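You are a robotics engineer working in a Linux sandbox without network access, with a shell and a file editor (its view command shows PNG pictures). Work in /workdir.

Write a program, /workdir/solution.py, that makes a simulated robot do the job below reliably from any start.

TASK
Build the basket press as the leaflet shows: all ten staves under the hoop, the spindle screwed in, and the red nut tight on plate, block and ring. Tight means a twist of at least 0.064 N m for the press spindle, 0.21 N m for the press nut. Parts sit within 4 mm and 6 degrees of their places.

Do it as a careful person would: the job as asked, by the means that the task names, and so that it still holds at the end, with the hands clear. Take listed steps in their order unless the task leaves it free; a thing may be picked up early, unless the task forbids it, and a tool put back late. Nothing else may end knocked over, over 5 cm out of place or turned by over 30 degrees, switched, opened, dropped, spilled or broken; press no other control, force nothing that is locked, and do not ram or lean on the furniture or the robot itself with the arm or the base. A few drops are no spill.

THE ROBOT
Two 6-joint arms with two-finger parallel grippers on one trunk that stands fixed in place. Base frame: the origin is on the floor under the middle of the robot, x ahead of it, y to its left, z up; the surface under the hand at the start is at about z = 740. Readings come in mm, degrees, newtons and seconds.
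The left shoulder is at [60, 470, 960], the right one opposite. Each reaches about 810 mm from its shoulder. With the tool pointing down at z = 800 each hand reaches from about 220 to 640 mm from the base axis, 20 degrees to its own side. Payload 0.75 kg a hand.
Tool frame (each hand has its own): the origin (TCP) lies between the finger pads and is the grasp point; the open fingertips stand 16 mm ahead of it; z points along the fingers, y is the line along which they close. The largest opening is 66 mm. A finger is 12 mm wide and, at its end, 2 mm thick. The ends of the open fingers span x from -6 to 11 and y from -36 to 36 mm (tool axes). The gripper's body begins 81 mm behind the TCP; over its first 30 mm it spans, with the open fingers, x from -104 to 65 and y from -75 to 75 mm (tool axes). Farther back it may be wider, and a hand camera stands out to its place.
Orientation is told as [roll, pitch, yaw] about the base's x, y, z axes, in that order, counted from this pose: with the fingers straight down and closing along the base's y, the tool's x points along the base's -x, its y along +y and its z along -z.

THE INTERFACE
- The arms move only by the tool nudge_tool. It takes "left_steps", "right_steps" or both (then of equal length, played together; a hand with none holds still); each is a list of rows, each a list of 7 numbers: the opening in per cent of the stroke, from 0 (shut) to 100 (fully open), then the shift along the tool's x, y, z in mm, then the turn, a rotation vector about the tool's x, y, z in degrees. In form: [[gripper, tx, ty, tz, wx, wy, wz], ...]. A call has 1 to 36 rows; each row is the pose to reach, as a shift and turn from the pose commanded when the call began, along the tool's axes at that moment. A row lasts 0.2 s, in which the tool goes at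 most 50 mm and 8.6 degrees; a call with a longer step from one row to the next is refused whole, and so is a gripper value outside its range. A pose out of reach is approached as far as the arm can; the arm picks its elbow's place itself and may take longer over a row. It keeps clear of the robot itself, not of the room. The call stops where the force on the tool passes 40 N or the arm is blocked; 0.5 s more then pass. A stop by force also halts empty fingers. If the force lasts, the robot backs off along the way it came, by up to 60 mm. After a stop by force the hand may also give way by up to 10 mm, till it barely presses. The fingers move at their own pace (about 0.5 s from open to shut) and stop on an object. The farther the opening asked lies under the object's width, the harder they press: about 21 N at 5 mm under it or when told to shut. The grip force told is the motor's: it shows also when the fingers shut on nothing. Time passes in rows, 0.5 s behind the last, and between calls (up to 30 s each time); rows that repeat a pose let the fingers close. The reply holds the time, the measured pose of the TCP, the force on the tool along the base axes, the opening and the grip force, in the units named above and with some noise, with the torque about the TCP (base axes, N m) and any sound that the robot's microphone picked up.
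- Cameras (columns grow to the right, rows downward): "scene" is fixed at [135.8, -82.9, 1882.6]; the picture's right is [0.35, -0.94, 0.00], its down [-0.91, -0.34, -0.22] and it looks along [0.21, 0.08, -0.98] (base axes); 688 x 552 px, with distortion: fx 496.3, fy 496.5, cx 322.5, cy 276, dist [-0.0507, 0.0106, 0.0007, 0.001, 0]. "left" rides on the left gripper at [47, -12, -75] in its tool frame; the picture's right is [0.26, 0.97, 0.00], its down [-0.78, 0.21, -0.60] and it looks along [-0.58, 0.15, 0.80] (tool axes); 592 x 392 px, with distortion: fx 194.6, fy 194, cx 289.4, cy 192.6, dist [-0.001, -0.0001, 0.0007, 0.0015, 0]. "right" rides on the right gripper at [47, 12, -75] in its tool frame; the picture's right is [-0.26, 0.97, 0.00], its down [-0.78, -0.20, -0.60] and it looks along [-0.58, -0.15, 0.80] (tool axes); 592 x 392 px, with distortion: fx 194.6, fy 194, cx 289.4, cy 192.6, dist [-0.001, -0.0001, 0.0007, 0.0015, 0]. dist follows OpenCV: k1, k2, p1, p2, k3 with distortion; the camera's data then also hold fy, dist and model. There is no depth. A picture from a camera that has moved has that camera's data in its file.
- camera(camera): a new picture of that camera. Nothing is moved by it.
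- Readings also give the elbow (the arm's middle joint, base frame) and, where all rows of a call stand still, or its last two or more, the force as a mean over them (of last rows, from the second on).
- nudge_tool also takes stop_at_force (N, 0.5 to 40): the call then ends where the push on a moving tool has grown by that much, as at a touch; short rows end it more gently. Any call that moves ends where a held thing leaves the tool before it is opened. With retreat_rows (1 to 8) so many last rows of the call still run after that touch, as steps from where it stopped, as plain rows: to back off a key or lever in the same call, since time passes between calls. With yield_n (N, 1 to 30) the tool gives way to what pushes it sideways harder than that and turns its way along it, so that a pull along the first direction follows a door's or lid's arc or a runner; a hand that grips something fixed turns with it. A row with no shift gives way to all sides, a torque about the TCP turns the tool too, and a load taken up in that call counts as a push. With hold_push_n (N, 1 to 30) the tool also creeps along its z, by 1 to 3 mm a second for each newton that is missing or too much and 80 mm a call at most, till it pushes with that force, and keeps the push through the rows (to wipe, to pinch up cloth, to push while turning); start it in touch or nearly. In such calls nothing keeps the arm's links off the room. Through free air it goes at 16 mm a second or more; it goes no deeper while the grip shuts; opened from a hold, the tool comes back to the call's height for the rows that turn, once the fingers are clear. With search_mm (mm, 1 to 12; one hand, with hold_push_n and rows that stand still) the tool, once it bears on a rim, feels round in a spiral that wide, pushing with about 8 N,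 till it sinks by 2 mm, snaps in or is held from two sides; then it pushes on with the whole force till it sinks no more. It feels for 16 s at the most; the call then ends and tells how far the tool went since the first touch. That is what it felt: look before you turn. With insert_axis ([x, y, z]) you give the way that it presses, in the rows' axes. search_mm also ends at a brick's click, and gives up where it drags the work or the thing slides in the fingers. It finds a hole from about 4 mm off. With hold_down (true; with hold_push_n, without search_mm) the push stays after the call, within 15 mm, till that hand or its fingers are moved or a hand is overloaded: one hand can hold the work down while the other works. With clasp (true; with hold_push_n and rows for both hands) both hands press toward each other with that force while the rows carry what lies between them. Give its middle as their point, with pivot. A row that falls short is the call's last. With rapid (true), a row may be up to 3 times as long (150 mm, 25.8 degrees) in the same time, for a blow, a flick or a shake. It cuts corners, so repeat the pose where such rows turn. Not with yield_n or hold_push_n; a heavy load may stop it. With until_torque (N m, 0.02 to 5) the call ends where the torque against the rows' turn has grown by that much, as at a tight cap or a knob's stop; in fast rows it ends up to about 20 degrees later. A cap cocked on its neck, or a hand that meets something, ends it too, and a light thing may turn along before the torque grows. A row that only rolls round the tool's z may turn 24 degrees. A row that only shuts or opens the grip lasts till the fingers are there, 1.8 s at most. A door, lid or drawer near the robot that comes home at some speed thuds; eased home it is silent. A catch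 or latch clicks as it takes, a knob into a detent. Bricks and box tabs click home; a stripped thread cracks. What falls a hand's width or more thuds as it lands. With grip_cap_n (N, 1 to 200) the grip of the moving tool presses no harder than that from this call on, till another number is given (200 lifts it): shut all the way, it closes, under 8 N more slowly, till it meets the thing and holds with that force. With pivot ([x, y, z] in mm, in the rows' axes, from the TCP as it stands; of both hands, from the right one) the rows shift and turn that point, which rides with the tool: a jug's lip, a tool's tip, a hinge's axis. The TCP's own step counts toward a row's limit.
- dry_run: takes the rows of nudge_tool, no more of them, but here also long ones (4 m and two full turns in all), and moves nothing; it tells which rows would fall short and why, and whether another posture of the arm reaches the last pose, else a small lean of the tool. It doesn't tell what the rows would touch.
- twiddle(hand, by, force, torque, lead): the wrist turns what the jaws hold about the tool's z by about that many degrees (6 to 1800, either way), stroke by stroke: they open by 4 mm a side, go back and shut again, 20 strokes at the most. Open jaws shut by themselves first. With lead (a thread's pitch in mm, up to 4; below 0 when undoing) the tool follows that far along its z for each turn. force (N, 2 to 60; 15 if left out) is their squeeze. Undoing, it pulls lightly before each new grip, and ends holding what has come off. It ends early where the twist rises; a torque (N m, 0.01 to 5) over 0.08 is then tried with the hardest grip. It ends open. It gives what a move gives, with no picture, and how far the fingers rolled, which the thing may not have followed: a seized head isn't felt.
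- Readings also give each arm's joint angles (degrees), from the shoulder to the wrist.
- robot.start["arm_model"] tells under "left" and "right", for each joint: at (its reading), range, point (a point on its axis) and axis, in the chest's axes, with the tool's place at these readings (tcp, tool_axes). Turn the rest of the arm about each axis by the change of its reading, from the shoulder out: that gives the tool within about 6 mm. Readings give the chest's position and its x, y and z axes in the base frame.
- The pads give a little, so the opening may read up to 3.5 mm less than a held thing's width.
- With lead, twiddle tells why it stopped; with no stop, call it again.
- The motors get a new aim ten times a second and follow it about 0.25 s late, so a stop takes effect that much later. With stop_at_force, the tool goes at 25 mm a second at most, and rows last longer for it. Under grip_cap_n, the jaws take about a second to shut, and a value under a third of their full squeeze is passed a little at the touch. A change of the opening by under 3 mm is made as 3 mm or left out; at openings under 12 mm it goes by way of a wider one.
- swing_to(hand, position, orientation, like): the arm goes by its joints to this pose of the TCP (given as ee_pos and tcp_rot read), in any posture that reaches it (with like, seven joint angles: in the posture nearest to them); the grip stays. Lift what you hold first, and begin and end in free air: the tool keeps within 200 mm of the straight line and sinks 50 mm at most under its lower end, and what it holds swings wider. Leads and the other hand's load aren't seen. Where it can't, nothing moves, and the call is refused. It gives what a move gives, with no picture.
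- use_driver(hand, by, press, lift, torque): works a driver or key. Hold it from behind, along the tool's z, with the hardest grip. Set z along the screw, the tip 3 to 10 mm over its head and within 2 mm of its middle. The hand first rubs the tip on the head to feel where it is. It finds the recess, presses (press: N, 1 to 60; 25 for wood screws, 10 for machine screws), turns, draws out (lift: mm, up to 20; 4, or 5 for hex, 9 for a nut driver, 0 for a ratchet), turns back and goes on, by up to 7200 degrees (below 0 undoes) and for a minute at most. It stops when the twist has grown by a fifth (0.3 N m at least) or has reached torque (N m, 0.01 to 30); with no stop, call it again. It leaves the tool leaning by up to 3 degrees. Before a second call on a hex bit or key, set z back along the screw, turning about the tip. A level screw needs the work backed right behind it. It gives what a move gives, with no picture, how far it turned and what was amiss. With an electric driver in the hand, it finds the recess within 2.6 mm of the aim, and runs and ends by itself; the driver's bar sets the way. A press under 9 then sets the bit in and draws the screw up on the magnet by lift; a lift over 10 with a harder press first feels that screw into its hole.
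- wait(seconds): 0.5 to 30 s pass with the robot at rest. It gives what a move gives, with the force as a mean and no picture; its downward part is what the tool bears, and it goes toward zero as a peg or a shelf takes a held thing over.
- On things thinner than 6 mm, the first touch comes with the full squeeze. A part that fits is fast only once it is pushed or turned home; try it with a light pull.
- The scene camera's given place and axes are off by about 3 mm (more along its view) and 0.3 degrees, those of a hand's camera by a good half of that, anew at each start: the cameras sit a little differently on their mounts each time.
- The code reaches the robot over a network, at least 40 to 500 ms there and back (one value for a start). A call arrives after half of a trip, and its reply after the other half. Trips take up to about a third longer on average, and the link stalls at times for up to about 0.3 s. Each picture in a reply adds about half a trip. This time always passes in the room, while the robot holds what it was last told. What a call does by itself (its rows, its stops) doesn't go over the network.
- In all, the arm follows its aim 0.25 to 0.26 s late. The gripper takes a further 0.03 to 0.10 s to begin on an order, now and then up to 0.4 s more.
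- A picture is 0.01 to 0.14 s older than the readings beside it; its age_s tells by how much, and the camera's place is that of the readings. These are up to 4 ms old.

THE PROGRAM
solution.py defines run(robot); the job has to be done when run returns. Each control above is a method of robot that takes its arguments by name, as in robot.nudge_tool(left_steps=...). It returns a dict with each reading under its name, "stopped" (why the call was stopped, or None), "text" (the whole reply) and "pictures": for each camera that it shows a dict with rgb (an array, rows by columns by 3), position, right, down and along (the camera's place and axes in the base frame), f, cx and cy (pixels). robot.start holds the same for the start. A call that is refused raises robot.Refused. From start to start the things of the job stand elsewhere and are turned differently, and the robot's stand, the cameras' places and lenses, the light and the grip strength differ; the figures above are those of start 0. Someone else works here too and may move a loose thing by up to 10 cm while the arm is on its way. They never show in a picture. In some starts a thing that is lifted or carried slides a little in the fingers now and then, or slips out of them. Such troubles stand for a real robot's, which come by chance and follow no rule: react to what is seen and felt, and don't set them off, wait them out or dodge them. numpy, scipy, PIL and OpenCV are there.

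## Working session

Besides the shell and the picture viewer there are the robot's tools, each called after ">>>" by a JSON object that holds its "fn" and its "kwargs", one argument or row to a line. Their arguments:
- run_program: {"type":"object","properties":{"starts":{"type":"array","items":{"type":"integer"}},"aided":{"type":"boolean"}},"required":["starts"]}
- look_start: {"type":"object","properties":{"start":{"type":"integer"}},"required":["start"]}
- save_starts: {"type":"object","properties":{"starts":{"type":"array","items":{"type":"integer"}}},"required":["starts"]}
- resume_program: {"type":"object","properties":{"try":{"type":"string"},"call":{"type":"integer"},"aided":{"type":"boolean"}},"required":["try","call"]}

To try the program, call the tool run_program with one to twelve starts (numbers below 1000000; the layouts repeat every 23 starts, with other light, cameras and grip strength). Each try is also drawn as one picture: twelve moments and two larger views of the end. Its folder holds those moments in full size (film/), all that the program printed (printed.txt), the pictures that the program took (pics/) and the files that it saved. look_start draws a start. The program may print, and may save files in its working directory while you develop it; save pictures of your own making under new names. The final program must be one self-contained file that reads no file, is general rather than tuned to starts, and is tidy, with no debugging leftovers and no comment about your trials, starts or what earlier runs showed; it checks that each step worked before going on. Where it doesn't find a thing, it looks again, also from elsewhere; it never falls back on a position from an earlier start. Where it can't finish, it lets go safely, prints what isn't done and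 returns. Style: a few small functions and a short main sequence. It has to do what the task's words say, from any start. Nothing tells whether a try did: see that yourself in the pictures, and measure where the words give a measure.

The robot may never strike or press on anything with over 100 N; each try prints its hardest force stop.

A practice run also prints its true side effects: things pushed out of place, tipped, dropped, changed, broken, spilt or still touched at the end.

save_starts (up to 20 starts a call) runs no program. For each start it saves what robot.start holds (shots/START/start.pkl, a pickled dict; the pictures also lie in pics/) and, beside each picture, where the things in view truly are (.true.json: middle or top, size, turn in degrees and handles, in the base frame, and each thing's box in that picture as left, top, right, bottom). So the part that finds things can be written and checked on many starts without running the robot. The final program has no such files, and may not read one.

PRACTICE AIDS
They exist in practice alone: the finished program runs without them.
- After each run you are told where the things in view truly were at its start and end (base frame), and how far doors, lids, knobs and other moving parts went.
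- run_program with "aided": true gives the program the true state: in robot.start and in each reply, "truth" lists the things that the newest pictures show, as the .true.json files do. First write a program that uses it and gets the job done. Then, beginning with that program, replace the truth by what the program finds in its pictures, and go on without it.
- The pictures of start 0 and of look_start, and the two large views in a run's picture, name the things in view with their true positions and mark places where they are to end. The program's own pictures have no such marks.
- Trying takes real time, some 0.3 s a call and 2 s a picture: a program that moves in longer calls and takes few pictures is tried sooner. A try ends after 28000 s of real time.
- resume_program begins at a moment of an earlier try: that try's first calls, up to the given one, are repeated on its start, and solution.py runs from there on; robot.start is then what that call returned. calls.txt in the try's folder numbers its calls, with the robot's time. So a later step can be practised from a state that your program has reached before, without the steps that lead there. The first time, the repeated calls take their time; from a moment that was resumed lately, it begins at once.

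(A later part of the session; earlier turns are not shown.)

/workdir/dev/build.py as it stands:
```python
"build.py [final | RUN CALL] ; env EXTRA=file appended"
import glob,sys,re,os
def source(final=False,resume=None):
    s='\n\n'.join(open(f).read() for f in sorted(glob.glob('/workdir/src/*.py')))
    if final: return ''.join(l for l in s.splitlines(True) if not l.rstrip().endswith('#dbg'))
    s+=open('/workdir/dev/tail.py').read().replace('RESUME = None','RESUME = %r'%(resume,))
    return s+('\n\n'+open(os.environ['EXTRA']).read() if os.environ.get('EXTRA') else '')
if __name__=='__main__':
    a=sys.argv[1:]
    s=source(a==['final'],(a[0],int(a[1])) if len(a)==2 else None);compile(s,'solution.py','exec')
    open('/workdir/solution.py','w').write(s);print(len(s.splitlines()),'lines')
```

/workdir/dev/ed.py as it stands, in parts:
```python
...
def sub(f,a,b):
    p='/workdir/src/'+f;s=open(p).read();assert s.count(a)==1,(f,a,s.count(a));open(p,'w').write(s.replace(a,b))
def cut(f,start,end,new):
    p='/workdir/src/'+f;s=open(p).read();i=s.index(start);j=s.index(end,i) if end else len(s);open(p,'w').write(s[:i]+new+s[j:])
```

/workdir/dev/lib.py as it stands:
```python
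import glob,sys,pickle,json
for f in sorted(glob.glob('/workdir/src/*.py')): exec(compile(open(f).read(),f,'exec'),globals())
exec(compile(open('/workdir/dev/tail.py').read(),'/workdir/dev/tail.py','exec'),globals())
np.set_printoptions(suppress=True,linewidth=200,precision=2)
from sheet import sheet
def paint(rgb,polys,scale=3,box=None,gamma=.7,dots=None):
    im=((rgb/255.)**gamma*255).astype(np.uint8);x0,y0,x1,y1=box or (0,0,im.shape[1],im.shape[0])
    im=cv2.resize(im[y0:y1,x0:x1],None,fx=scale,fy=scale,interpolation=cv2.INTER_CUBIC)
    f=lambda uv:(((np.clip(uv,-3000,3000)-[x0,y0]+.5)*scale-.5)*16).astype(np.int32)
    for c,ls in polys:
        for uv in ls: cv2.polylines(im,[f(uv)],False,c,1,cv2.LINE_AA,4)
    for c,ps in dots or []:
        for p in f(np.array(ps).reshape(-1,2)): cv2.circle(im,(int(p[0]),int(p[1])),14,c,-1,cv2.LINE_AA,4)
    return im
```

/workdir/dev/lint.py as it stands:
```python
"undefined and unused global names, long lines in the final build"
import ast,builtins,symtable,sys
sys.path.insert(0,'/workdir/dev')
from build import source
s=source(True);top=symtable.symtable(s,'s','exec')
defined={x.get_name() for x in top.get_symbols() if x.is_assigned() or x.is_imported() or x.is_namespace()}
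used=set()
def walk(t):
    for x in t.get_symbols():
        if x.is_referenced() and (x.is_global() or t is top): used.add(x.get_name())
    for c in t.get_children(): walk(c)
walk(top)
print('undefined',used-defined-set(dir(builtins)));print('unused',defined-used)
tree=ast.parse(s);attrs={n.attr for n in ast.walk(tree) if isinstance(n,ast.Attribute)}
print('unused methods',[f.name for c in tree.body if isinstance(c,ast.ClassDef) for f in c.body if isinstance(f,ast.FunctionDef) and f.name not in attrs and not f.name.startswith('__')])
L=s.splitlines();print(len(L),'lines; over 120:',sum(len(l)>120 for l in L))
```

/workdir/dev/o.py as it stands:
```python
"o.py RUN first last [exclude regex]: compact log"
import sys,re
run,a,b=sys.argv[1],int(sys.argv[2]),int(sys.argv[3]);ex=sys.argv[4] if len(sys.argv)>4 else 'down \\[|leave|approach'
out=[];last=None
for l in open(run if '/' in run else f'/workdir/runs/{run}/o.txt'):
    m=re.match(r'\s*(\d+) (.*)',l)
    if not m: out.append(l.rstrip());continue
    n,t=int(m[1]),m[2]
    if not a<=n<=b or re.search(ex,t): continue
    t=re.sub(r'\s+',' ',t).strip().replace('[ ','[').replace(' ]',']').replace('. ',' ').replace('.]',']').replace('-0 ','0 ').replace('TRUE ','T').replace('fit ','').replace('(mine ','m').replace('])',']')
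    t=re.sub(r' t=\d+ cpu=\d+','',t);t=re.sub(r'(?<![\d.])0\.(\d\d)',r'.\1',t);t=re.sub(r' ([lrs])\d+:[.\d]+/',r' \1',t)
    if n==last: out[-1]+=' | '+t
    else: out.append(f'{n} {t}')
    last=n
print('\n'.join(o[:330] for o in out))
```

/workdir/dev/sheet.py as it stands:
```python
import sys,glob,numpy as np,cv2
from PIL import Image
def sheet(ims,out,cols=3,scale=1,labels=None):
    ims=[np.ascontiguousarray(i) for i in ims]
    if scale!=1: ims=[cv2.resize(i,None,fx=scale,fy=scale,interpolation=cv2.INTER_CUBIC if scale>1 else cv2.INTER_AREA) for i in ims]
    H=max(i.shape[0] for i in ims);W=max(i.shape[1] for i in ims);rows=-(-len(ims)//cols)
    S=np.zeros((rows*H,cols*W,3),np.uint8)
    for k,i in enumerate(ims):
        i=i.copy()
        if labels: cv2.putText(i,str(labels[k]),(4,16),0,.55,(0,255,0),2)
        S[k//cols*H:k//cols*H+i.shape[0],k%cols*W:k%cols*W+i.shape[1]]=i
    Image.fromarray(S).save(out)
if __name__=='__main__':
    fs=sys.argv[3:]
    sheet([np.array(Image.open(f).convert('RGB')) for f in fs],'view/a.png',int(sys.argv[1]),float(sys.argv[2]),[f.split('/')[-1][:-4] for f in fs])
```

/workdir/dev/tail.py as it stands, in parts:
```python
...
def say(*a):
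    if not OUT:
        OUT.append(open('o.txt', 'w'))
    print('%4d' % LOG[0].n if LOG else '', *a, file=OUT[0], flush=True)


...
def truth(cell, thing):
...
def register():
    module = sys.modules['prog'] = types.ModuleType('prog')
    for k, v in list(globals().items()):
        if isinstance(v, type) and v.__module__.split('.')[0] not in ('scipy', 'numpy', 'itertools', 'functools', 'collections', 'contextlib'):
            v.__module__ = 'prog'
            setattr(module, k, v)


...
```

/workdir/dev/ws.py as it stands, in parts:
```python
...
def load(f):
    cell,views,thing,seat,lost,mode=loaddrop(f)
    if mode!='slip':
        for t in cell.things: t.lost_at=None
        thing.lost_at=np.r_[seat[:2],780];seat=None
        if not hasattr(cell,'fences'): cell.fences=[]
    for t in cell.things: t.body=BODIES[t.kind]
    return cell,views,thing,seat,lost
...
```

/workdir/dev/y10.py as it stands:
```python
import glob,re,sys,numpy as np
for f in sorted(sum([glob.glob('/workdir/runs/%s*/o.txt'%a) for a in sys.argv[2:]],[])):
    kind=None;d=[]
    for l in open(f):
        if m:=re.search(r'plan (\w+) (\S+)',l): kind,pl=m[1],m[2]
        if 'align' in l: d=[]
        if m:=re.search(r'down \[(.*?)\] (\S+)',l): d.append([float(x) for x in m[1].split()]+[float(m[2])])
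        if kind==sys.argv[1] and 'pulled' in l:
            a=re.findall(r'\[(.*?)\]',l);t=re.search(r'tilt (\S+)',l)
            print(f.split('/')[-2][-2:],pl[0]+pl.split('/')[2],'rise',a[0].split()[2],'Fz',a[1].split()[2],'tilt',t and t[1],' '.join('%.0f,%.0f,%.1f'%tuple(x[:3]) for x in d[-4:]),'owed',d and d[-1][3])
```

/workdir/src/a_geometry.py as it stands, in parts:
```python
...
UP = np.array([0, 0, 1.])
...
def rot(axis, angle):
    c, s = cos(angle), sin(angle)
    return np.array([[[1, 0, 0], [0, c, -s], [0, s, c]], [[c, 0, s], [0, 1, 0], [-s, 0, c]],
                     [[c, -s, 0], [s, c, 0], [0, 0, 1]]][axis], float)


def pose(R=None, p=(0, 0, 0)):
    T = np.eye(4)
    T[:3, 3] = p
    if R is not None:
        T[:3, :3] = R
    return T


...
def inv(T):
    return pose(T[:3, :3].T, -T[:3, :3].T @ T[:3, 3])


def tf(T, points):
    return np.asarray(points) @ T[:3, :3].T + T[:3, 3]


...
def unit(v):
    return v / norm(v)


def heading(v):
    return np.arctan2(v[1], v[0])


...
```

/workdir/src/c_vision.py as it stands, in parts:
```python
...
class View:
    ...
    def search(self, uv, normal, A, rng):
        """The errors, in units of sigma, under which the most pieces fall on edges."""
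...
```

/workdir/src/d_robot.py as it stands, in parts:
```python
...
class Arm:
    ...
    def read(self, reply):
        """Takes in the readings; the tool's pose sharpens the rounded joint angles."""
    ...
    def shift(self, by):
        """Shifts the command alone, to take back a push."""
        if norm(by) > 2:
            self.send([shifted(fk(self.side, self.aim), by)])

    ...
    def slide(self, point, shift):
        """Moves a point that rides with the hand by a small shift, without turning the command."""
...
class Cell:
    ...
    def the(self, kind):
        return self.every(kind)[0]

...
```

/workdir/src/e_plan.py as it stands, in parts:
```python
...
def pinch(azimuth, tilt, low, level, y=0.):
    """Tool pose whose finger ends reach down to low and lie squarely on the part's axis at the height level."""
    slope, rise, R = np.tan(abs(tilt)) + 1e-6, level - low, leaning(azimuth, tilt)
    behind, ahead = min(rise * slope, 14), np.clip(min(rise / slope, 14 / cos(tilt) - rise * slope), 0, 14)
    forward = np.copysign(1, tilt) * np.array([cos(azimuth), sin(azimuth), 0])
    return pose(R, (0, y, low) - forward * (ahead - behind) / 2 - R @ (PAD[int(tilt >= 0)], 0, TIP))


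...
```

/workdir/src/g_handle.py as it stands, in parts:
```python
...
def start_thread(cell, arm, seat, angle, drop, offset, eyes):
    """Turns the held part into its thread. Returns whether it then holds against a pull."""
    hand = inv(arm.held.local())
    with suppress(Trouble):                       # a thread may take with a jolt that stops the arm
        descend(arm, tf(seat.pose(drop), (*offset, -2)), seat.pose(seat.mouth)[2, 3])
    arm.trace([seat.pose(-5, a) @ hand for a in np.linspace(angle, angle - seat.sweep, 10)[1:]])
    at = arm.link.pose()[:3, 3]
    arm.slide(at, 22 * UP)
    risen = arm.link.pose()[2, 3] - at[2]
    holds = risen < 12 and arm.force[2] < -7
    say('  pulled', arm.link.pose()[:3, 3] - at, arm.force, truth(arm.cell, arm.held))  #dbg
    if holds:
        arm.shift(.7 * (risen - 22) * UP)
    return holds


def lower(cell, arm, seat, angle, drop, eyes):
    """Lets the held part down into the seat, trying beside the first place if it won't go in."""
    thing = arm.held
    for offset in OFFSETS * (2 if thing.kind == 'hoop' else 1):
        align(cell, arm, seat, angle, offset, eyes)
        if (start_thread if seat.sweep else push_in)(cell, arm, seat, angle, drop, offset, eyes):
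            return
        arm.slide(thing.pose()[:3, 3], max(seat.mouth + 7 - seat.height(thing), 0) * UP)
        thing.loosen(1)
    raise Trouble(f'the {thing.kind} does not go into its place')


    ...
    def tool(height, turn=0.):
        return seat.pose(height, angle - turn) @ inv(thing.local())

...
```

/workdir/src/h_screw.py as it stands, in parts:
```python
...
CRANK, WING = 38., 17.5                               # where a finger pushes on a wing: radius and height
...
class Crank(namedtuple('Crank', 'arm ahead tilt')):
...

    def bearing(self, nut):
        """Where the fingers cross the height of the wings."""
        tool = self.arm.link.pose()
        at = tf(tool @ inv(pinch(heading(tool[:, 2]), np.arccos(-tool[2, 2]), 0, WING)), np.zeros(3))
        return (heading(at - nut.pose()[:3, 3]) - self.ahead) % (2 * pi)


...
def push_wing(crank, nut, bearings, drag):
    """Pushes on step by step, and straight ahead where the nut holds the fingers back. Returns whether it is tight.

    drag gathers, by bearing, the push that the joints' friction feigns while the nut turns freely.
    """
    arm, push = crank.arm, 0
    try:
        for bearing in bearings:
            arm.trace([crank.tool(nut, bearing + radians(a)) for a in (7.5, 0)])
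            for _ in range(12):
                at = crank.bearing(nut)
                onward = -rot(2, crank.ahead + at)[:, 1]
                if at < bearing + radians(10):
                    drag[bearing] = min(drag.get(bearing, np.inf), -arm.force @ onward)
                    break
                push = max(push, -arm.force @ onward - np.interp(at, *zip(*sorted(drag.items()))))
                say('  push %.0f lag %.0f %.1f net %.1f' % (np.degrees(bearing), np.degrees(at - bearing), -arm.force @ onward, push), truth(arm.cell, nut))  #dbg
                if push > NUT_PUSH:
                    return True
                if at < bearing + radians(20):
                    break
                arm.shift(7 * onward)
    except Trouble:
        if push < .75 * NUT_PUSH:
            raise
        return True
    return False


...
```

```bash
cd /workdir; cat > dev/y13.py <<'E'
"y13.py RUNPREFIXES: where the finger crosses the wings' height while pushing (radius, height), radial and tangential force"
from lib import *
import lib,re,glob,sys,os
register()
for d in sorted(sum([glob.glob('/workdir/runs/%s*'%a) for a in sys.argv[1:]],[])):
    txt=open(d+'/o.txt').read()
    m=re.search(r'(\d+) crank (\w+) \[\s*(\S+)\s+(\S+?)\s*\]',txt)
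    if not m: continue
    side=m[2];ahead=radians(float(m[3]))
    cks=sorted(int(f[-8:-4]) for f in glob.glob(d+'/ck*.pkl'));n0=[c for c in cks if c>int(m[1])][0]
    cell=pickle.load(open(d+'/ck%04d.pkl'%n0,'rb'));arm=cell.arms[side=='right'];nut=cell.the('nut')
    pushes={int(x[1]):x[2] for x in re.finditer(r'(?m)^\s*(\d+)\s+push (.*?net \S+)',txt)}
    out=[]
    for n,name,k,r in pickle.load(open(d+'/log.pkl','rb')):
        if (n in pushes or n-1 in pushes) and name!='camera':
            arm.read(r);tool=arm.link.pose()
            at=tf(tool@inv(pinch(heading(tool[:,2]),np.arccos(-tool[2,2]),0,WING)),np.zeros(3))-nut.pose()[:3,3]
            u=unit(at*(1,1,0));out.append('%.0f/%.0f:%.0f,%.0f%s'%(norm(at[:2]),at[2],arm.force@u,arm.force@np.cross(UP,u),'!'*bool(r['stopped'])+' |'*(n not in pushes)))
    print(d[-2:],side[0],m[4],' '.join(out[-22:]))
E
cd dev; export OMP_NUM_THREADS=1 OPENBLAS_NUM_THREADS=1; python3 y13.py 047
```

```text
68 l 40. 43/-8:-7,10 36/39:-0,-1 | 47/-0:-1,9 49/1:-2,10 51/1:-3,9 51/1:3,5 52/1:-4,11 53/2:-4,10 55/3:-5,11 50/4:9,-1 50/4:0,7 50/4:-4,11 52/4:-5,12 53/5:-7,13 54/5:-7,13 43/2:14,-2 42/2:5,5 43/1:-1,11 45/-0:-4,12 47/-1:-6,14 38/36:-5,4 |
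69 l 35. 44/-7:-10,18 38/37:-6,4 |
70 l 40. 42/-6:-6,10 36/41:2,-1 | 48/1:-2,7 50/2:-2,10 51/2:-3,9 52/2:0,6 52/2:-3,10 53/3:-4,10 52/3:7,0 52/3:1,7 53/4:-4,12 53/4:-6,11 54/5:-6,11 55/5:-7,13 56/5:-7,13 42/3:14,-2 42/3:10,2 42/3:6,5 43/3:-1,10 45/3:-5,14 37/39:-5,4 |
71 l 40. 46/0:-3,8 49/1:-2,11 50/1:-2,9 50/2:3,4 51/2:-3,10 52/2:-4,10 50/3:10,-1 50/3:2,8 50/3:-4,13 51/3:-6,11 53/3:-6,11 54/4:-8,12 55/5:-9,12 39/3:10,-0 38/2:4,5 39/2:-2,9 41/1:-3,11 43/-1:-3,12 44/-0:-8,14 38/37:-6,4 |
72 l 40. 53/8:-5,12 55/9:-5,12 57/9:-5,14 58/10:-6,14 61/10:-3,13 63/4:-4,5 | 46/3:-4,8 47/4:-4,10 49/5:-5,10 51/6:-4,11 53/7:-6,11 54/8:-5,13 56/9:-7,13 58/10:-6,14 45/10:16,-1 45/10:10,3 46/10:2,9 46/10:-3,12 47/10:-6,14 49/9:-6,15 51/9:-8,16 40/45:-5,5 |
73 l 30. 45/1:-4,9 46/1:-4,8 47/2:-4,9 47/2:4,4 48/2:-3,10 48/3:-5,9 49/3:-7,11 50/4:-8,11 41/3:14,1 41/3:10,2 41/3:4,7 41/3:-1,10 41/3:-5,13 41/3:-7,12 43/3:-10,14 36/38:-7,4 |
74 r 55. 43/-4:-4,6 43/-4:-6,7 44/-4:-4,7 44/-4:-6,7 46/-3:-5,6 38/-3:8,2 38/-3:3,3 38/-5:-0,5 38/-5:-5,7 39/-5:-10,9 41/-5:-8,10 42/-5:-7,11 42/-6:-8,7 | 34/-5:13,4 34/-5:15,5 33/-5:20,6 33/-5:24,8 33/-5:29,9 33/-5:34,11 32/-4:-1,-0! |
75 l 40. 43/-0:-5,7 43/-1:-3,7 43/0:-7,6 40/-0:10,-0 40/-1:6,3 38/-2:0,6 38/-3:-2,7 39/-5:-6,8 39/-5:-7,9 39/-5:-6,10 40/-5:-6,11 40/-5:-7,13 36/38:-5,5 |
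76 l 40. 43/-0:-7,6 43/-1:-3,7 42/0:-7,7 40/0:10,1 39/1:4,4 38/1:4,4 37/-0:-3,7 33/-0:9,4 32/0:6,4 32/-0:7,6 32/-0:5,6 32/0:4,9 32/0:4,9 32/-0:5,11 36/38:-6,5 |
77 r 35. 48/-2:-4,9 49/-1:-3,10 50/-0:-5,10 51/0:-5,9 48/1:7,0 48/2:2,5 49/2:-5,11 50/3:-6,10 51/3:-7,11 52/3:-8,11 38/2:9,1 37/2:5,5 38/2:-1,8 39/1:-4,11 42/-1:-4,12 43/-1:-8,14 37/36:-5,5 |
78 l 40. 46/-1:-2,7 49/-0:-3,10 51/0:-3,8 51/0:2,5 52/1:-4,10 53/1:-4,9 54/2:-5,10 49/3:9,-1 48/3:3,5 50/3:-4,11 51/3:-5,11 52/4:-6,12 54/4:-7,13 42/2:13,-2 42/2:9,3 43/2:1,7 43/2:-5,12 45/1:-6,13 46/1:-6,14 38/36:-5,3 |
79 l 25. 42/0:-3,8 43/1:-5,8 43/1:-5,9 44/2:-6,9 44/2:2,5 44/2:-2,9 44/2:-4,11 44/3:-9,11 45/3:-9,12 46/3:-9,14 39/39:-3,4 |
```

```bash
cd /workdir; cat dev/ed.py; python3 - <<'E'
import sys; sys.path.insert(0,'dev')
from ed import *
sub('h_screw','''    def bearing(self, nut):
        """Where the fingers cross the height of the wings."""
        tool = self.arm.link.pose()
        at = tf(tool @ inv(pinch(heading(tool[:, 2]), np.arccos(-tool[2, 2]), 0, WING)), np.zeros(3))
        return (heading(at - nut.pose()[:3, 3]) - self.ahead) % (2 * pi)
''','''    def spot(self, nut):
        """Where the fingers cross the wings, counted from the nut's axis, and how far they are lifted."""
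        tool = self.arm.link.pose()
        return (tool @ inv(pinch(heading(tool[:, 2]), np.arccos(-tool[2, 2]), 0, WING)) - nut.pose())[:3, 3]

    def bearing(self, nut):
        return (heading(self.spot(nut)) - self.ahead) % (2 * pi)
''')
sub('h_screw','''                onward = -rot(2, crank.ahead + at)[:, 1]
''','''                outward, onward, _ = rot(2, crank.ahead + at).T * [[1], [-1], [1]]
''')
sub('h_screw','''                arm.shift(7 * onward)
''','''                arm.shift(7 * onward + .5 * (CRANK * outward - crank.spot(nut)))
''')
E
python3 dev/o.py 047_start68 560 640 'leave|approach' | cut -c1-230; python3 dev/o.py 047_start78 645 720 'leave|approach' | cut -c1-230
```

```text
import re
def sub(f,a,b):
    p='/workdir/src/'+f;s=open(p).read();assert s.count(a)==1,(f,a,s.count(a));open(p,'w').write(s.replace(a,b))
def cut(f,start,end,new):
    p='/workdir/src/'+f;s=open(p).read();i=s.index(start);j=s.index(end,i) if end else len(s);open(p,'w').write(s[:i]+new+s[j:])
560 base 12 .72* r312 | spindle 1 .83* r48
565 base 12 .76* r370 l277 | spindle 1 .45* .45 .52 l16 | align [-2.5 1.7 -0.8 0.5 0.8 -0.3]
570 base 12 .74* r369 l274 | spindle 1 .23* .55* .50 l13 | align [3.1 -0.6 0.2 -0.2 -1.2 -0.1]
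575 base 12 .77* r351 l275 | spindle 1 .50* .53 .56 l13 | align [1.1 -0.7 -0.8 -0.1 -1.1 -0.3]
579 down [2.1 0.1 5.6] 0.9 [23.9 22 -6.8]
580 down [2.1 0.4 5.6] 1.9 [23.8 23.1 -6.8]
581 down [3.2 1.6 5.8] 7.0 [25.1 22.1 -5.1]
582 down [3.9 2.8 5.7] 12.0 [21.6 19.7 -2.4]
584 pulled [-0.4 -0.7 0.6] [3.5 1.4 -6.7]
588 base 12 .78* r353 l274 | spindle 1 .40* .56* l11 | align [1.7 -3.9 -5.3 -1.6 -1.9 0.1]
593 base 12 .78* r350 l274 | spindle 1 .47* .59* l12 | TROUBLE the spindle has turned in the fingers
602 base 19 .74* r386
605 base 19 .57* .59 r688
608 base 19 .73* r436
612 base 19 .69* .69 l335
614 base 19 .66* .64 l723
616 base 19 .76* l441
618 guess spindle .81* | searched .81 base [544.2 29.3 854.5] [0 0 1] | STEP ['screwing the spindle in'] | strokes left 100 L0/w13/t40/z137
621 base 13 .83* l342
623 base 13 .84* l398
634 stroke 4.33 12.9 [-4 2.7 2.1] [-.04, -.07, .04]
638 stroke 4.05 12.9 [-4.6 2.6 0.6] [0.1, -.19, .07]
646 down [1.6 1.4 6.5] 3.7 [1.6 1.8 -1.1]
647 down [-0.3 -1 4.7] 2.9 [-1.5 -1.1 -3.4]
648 down [1 2.3 3.2] 6.3 [5.3 3 2.6]
649 down [2 2.5 3.3] 10.6 [3.2 3.2 1.8]
651 pulled [-0.1 -2.9 12.6] [-3.5 -5.2 -1.8]
655 base 12 .68* .69 r347 l291 | spindle 1 .29* .47* .53 l14 | align [-12.9 0.2 1.6 0.2 3.8 0.2]
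660 base 12 .71* .70 r354 l291 | spindle 1 .35* .41 .41 l12 | align [-5 -1.1 -3.1 0.4 1.3 -0.3]
665 base 12 .67* .69 r361 l290 | spindle 1 .35* .35 .35 l12 | align [0.4 -1.7 0.8 -0.5 0.6 -0.3]
666 down [-1.3 0 3.2] 0.0 [4.2 2.7 -1.5]
667 down [-0.2 3.1 3.1] 4.1 [4.8 3.1 3.7]
668 down [-0.3 3.5 3] 8.1 [-2.1 -1.4 1.7]
669 down [0.8 5.1 2.9] 11.9 [3.5 3.2 6]
671 pulled [-0.5 -0.4 27.2] [-3.4 -5.5 -1.5]
675 base 12 .70* .73 r346 l293 | spindle 1 .35* .53* .47 l14 | TROUBLE the spindle has turned in the fingers
680 base 18 .64* .66 r165 l419 | spindle 1 .57* .59 l49 | shown [2.9 -3.1 -0.7 -2.2 5.7 1.9]
683 base 17 .63* .64 r343 | holder 1 .00* .00 .00 None | spindle 1 .69* r43
689 base 17 .59* .60 r362 l18 | holder 1 .76* None l54 | spindle 1 .23* .50* .59* l27 | align [0.2 -3 0.6 -0.8 1.5 0.1]
692 base 17 .62* .61 r356 l18 | holder 1 .81* None l54 | spindle 1 .59* .50 l27 | align [0.4 0.1 0.4 -0.5 1.5 -0.1]
693 down [0.8 1.2 40] 3.6 [4.6 0.2 -2.8]
694 down [-0.6 0.8 39.6] 4.2 [2.6 0.9 -3.2]
695 down [-0.6 0.9 33.9] 0.0 [3.8 0.1 -1.7]
696 down [-0.4 1 29.2] 0.3 [3.4 0.9 -1.3]
697 down [1.2 0.6 28.8] 4.9 [-4.3 -0.8 -0.4]
698 down [2.8 1.9 26.1] 7.2 [3.1 -0.7 2.3]
699 down [5.2 5.8 25.6] 11.8 [3 0.9 8.1]
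700 wiggled [5.1 -0.9 23.8 -0.4 -0.7 -0.4] [5.1 1.9 3.5]
702 base 17 .63* .64 r340 l18 | holder 1 .72* None l53 | spindle 1 .57* .64 l23 | height 23.0 owed 10.2
707 base 17 .63* .61 r336 l18 | holder 1 .39* .75* None l55 | guess spindle .44* .42 | spindle 1 .47* .51 .51 r30 l22 | placed [0 0 0 0.1 0 0]
713 holder 2 .61* .58 r112 | spindle 1 .26* .36* .69* r34 | plan spindle R3/w13/t70/z73/d0 to [380 0 840]
717 holder 2 .74* r119
719 holder 2 .87* r145Traceback (most recent call last):
  File "<stdin>", line 3, in <module>
  File "/workdir/dev/ed.py", line 3, in sub
    p='/workdir/src/'+f;s=open(p).read();assert s.count(a)==1,(f,a,s.count(a));open(p,'w').write(s.replace(a,b))
                          ~~~~^^^
FileNotFoundError: [Errno 2] No such file or directory: '/workdir/src/h_screw'
```

```bash
cd /workdir; python3 - <<'E'
import sys; sys.path.insert(0,'dev')
from ed import *
sub('h_screw.py','''    def bearing(self, nut):
        """Where the fingers cross the height of the wings."""
        tool = self.arm.link.pose()
        at = tf(tool @ inv(pinch(heading(tool[:, 2]), np.arccos(-tool[2, 2]), 0, WING)), np.zeros(3))
        return (heading(at - nut.pose()[:3, 3]) - self.ahead) % (2 * pi)
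''','''    def spot(self, nut):
        """Where the fingers cross the wings, counted from the nut's axis, and how far they are lifted."""
        tool = self.arm.link.pose()
        return (tool @ inv(pinch(heading(tool[:, 2]), np.arccos(-tool[2, 2]), 0, WING)) - nut.pose())[:3, 3]

    def bearing(self, nut):
        return (heading(self.spot(nut)) - self.ahead) % (2 * pi)
''')
sub('h_screw.py','''                onward = -rot(2, crank.ahead + at)[:, 1]
''','''                outward = rot(2, crank.ahead + at)[:, 0]
                onward = np.cross(outward, UP)
''')
sub('h_screw.py','''                arm.shift(7 * onward)
''','''                arm.shift(7 * onward + .5 * (CRANK * outward - crank.spot(nut)))
''')
E
python3 dev/y10.py spindle 044 045 047 | cut -c1-150
```

```text
46 Lt40 rise 2.6 Fz -16.3 tilt None 2,-2,6.1 1,-0,4.1 3,-0,3.8 5,-1,3.6 owed 11.5
48 Rt50 rise 2.5 Fz -14.5 tilt None 1,2,5.8 -0,-0,5.6 2,2,5.4 2,3,5.3 owed 11.1
49 Rt50 rise 1.4 Fz -12.8 tilt None -0,0,4.1 2,4,4.0 3,6,3.9 owed 10.6
51 Rt50 rise 1. Fz -11.4 tilt None 2,1,3.9 3,3,2.5 3,4,2.2 3,4,2.2 owed 11.3
52 Lt40 rise 2.1 Fz -16.1 tilt None 2,-0,5.4 2,-0,5.4 3,-0,5.2 4,-1,5.0 owed 11.7
53 Lt40 rise 3.3 Fz -17. tilt None -0,0,7.3 1,-0,6.6 3,-1,6.5 owed 11.0
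55 Rt50 rise 0.3 Fz -10.8 tilt None -0,3,5.9 -1,2,6.0 0,4,5.8 2,6,5.3 owed 11.4
58 Rt40 rise 0.5 Fz -11.2 tilt None -1,-0,4.3 -0,2,4.0 0,4,4.1 1,5,4.0 owed 10.7
59 Rt50 rise 17.1 Fz -1.9 tilt None -0,0,3.4 1,2,3.5 2,4,3.4 2,6,3.4 owed 13.3
59 Rt50 rise 16.9 Fz -1.8 tilt None 2,1,3.2 3,3,3.0 4,5,2.9 owed 10.0
59 Rt50 rise 18.6 Fz -1.5 tilt None -0,1,5.5 1,2,3.6 1,3,3.2 owed 10.2
59 Rt50 rise 0.7 Fz -13.2 tilt None 2,1,4.9 3,2,3.0 3,2,3.0 3,3,2.9 owed 12.6
61 Rt30 rise 0.6 Fz -12. tilt 0 -0,2,5.1 0,3,4.8 2,4,4.7 owed 11.2
62 Rt50 rise 17.8 Fz -2. tilt 18 1,1,5.3 3,-2,3.1 5,-0,0.7 5,0,0.7 owed 9.6
62 Rt50 rise 0.5 Fz -14. tilt 0 2,-0,2.5 3,-0,2.6 3,1,2.4 3,2,2.3 owed 12.1
63 Lt30 rise 2.6 Fz -18. tilt 0 2,-1,6.2 1,-0,6.2 -0,0,6.4 2,-1,6.3 owed 11.8
65 Rt50 rise 1.2 Fz -13.4 tilt 0 0,-2,3.7 0,-1,3.6 owed 9.3
66 Lt30 rise 6.2 Fz -14.1 tilt 0 -0,0,6.8 2,-1,5.5 5,-2,5.4 11,-2,5.0 owed 13.4
67 Rt20 rise 7. Fz -3.9 tilt 5 3,1,6.9 -1,-0,5.7 0,1,3.0 4,2,3.0 owed 11.9
68 Rt50 rise 0.6 Fz -6.7 tilt None 2,0,5.6 2,0,5.6 3,2,5.8 4,3,5.7 owed 12.0
69 Lt40 rise 2. Fz -17.5 tilt None 3,-1,7.3 3,-2,7.3 4,-2,7.6 -1,-2,7.5 owed 9.6
70 Lt40 rise 2. Fz -13.1 tilt None 0,-1,5.4 2,-1,5.2 3,-2,5.1 owed 11.1
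71 Rt50 rise 0.8 Fz -11.1 tilt None 1,3,5.1 0,-0,5.0 1,2,4.7 2,5,4.7 owed 11.1
72 Rt50 rise 0.5 Fz -10.5 tilt None 0,0,7.8 -1,-1,7.3 -1,1,7.2 -0,2,7.1 owed 12.1
73 Lt30 rise 0.9 Fz -13. tilt None -1,-2,6.2 -0,-2,6.2 -0,-3,6.1 0,-3,6.0 owed 9.4
74 Rt50 rise 2.8 Fz -13.9 tilt None 2,0,5.0 2,1,5.0 2,1,4.9 owed 12.3
75 Lt40 rise 2.9 Fz -14.3 tilt None 1,-1,5.7 1,-1,5.6 2,-2,5.5 3,-2,5.4 owed 11.7
76 Lt40 rise 1.9 Fz -16.6 tilt None -0,-1,3.5 1,-1,3.4 2,-2,3.4 owed 10.0
77 Rt30 rise 1.8 Fz -15.7 tilt None 2,-1,4.3 2,0,4.3 3,1,4.3 owed 11.4
78 Rt50 rise 6.1 Fz -0.3 tilt None 1,2,5.2 2,4,5.1 3,6,4.9 owed 11.2
78 Rt50 rise 12.6 Fz -1.8 tilt None 2,1,6.5 -0,-1,4.7 1,2,3.2 2,2,3.3 owed 10.6
78 Rt50 rise 27.2 Fz -1.5 tilt None -1,-0,3.2 -0,3,3.1 -0,4,3.0 1,5,2.9 owed 11.9
78 Lt40 rise 4. Fz -16.7 tilt None 1,-0,4.3 2,-1,4.2 4,-1,4.0 owed 11.2
79 Lt20 rise 3.4 Fz -16.6 tilt None -4,1,7.7 -4,-1,7.2 -1,-2,7.8 1,-2,8.0 owed 9.0
```

```bash
cd /workdir; python3 - <<'E'
import sys; sys.path.insert(0,'dev')
from ed import *
cut('g_handle.py','''    at = arm.link.pose()[:3, 3]
    arm.slide(at, 22 * UP)''','''

def lower(''','''    at, asked = arm.link.pose()[:3, 3], 0
    for pull in (22, 12):
        arm.slide(at, pull * UP)
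        asked, risen = asked + pull, arm.link.pose()[2, 3] - at[2]
        say('  pulled', arm.link.pose()[:3, 3] - at, arm.force, truth(arm.cell, arm.held))  #dbg
        if risen > 12:
            break
        if arm.force[2] < -7:
            arm.shift(.7 * (risen - asked) * UP)
            return True
    return False
''')
E
sed -n '/^def start_thread/,/^def lower/p' src/g_handle.py; python3 dev/build.py; python3 dev/lint.py; python3 dev/y10.py nut 047 | cut -c1-150
```

```text
def start_thread(cell, arm, seat, angle, drop, offset, eyes):
    """Turns the held part into its thread. Returns whether it then holds against a pull."""
    hand = inv(arm.held.local())
    with suppress(Trouble):                       # a thread may take with a jolt that stops the arm
        descend(arm, tf(seat.pose(drop), (*offset, -2)), seat.pose(seat.mouth)[2, 3])
    arm.trace([seat.pose(-5, a) @ hand for a in np.linspace(angle, angle - seat.sweep, 10)[1:]])
    at, asked = arm.link.pose()[:3, 3], 0
    for pull in (22, 12):
        arm.slide(at, pull * UP)
        asked, risen = asked + pull, arm.link.pose()[2, 3] - at[2]
        say('  pulled', arm.link.pose()[:3, 3] - at, arm.force, truth(arm.cell, arm.held))  #dbg
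        if risen > 12:
            break
        if arm.force[2] < -7:
            arm.shift(.7 * (risen - asked) * UP)
            return True
    return False


def lower(cell, arm, seat, angle, drop, eyes):
2486 lines
undefined set()
unused {'run'}
unused methods []
2325 lines; over 120: 0
68 Lt30 rise 0.4 Fz -16.4 tilt None 1,-1,8.3 1,-2,5.4 1,-1,-0.4 owed 0.0
69 Lt30 rise 1.3 Fz -15. tilt None 1,-1,7.3 1,-1,2.9 2,-1,-0.5 owed 0.5
70 Lt30 rise 2.2 Fz -12. tilt None 2,-2,2.5 2,-1,0.7 2,-1,0.6 2,-1,0.6 owed 10.3
71 Lt30 rise 0.7 Fz -15.2 tilt None 1,-0,1.9 1,-0,1.9 1,-0,1.8 1,-1,1.7 owed 9.7
72 Lt30 rise 0.5 Fz -14.6 tilt None 1,-0,2.2 2,-0,1.4 2,-0,1.4 2,-0,1.3 owed 10.3
73 Lt20 rise 1.2 Fz -11.9 tilt None 0,-0,9.5 -1,0,3.2 -0,0,2.0 -0,-0,0.1 owed 4.1
74 Rt50 rise 4.9 Fz -18.9 tilt None 1,1,9.5 -0,-1,8.2 1,-0,5.4 2,0,6.1 owed 16.1
75 Lt30 rise 1. Fz -17.4 tilt None 0,0,5.2 1,-0,1.6 2,-1,0.5 owed 2.8
76 Lt30 rise 0.4 Fz -16.5 tilt None -0,0,2.9 -0,-0,1.8 1,-0,-0.9 owed 0.1
77 Rt30 rise 3. Fz -15.2 tilt None 1,1,7.7 2,1,5.0 2,1,-0.2 owed 0.0
78 Lt30 rise 1.6 Fz -14. tilt None 0,-0,3.9 2,-0,0.8 3,-1,-0.3 owed 2.6
79 Lt10 rise 0.5 Fz -15.9 tilt None -1,0,6.4 -1,1,2.8 -0,0,-0.3 owed 0.7
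```

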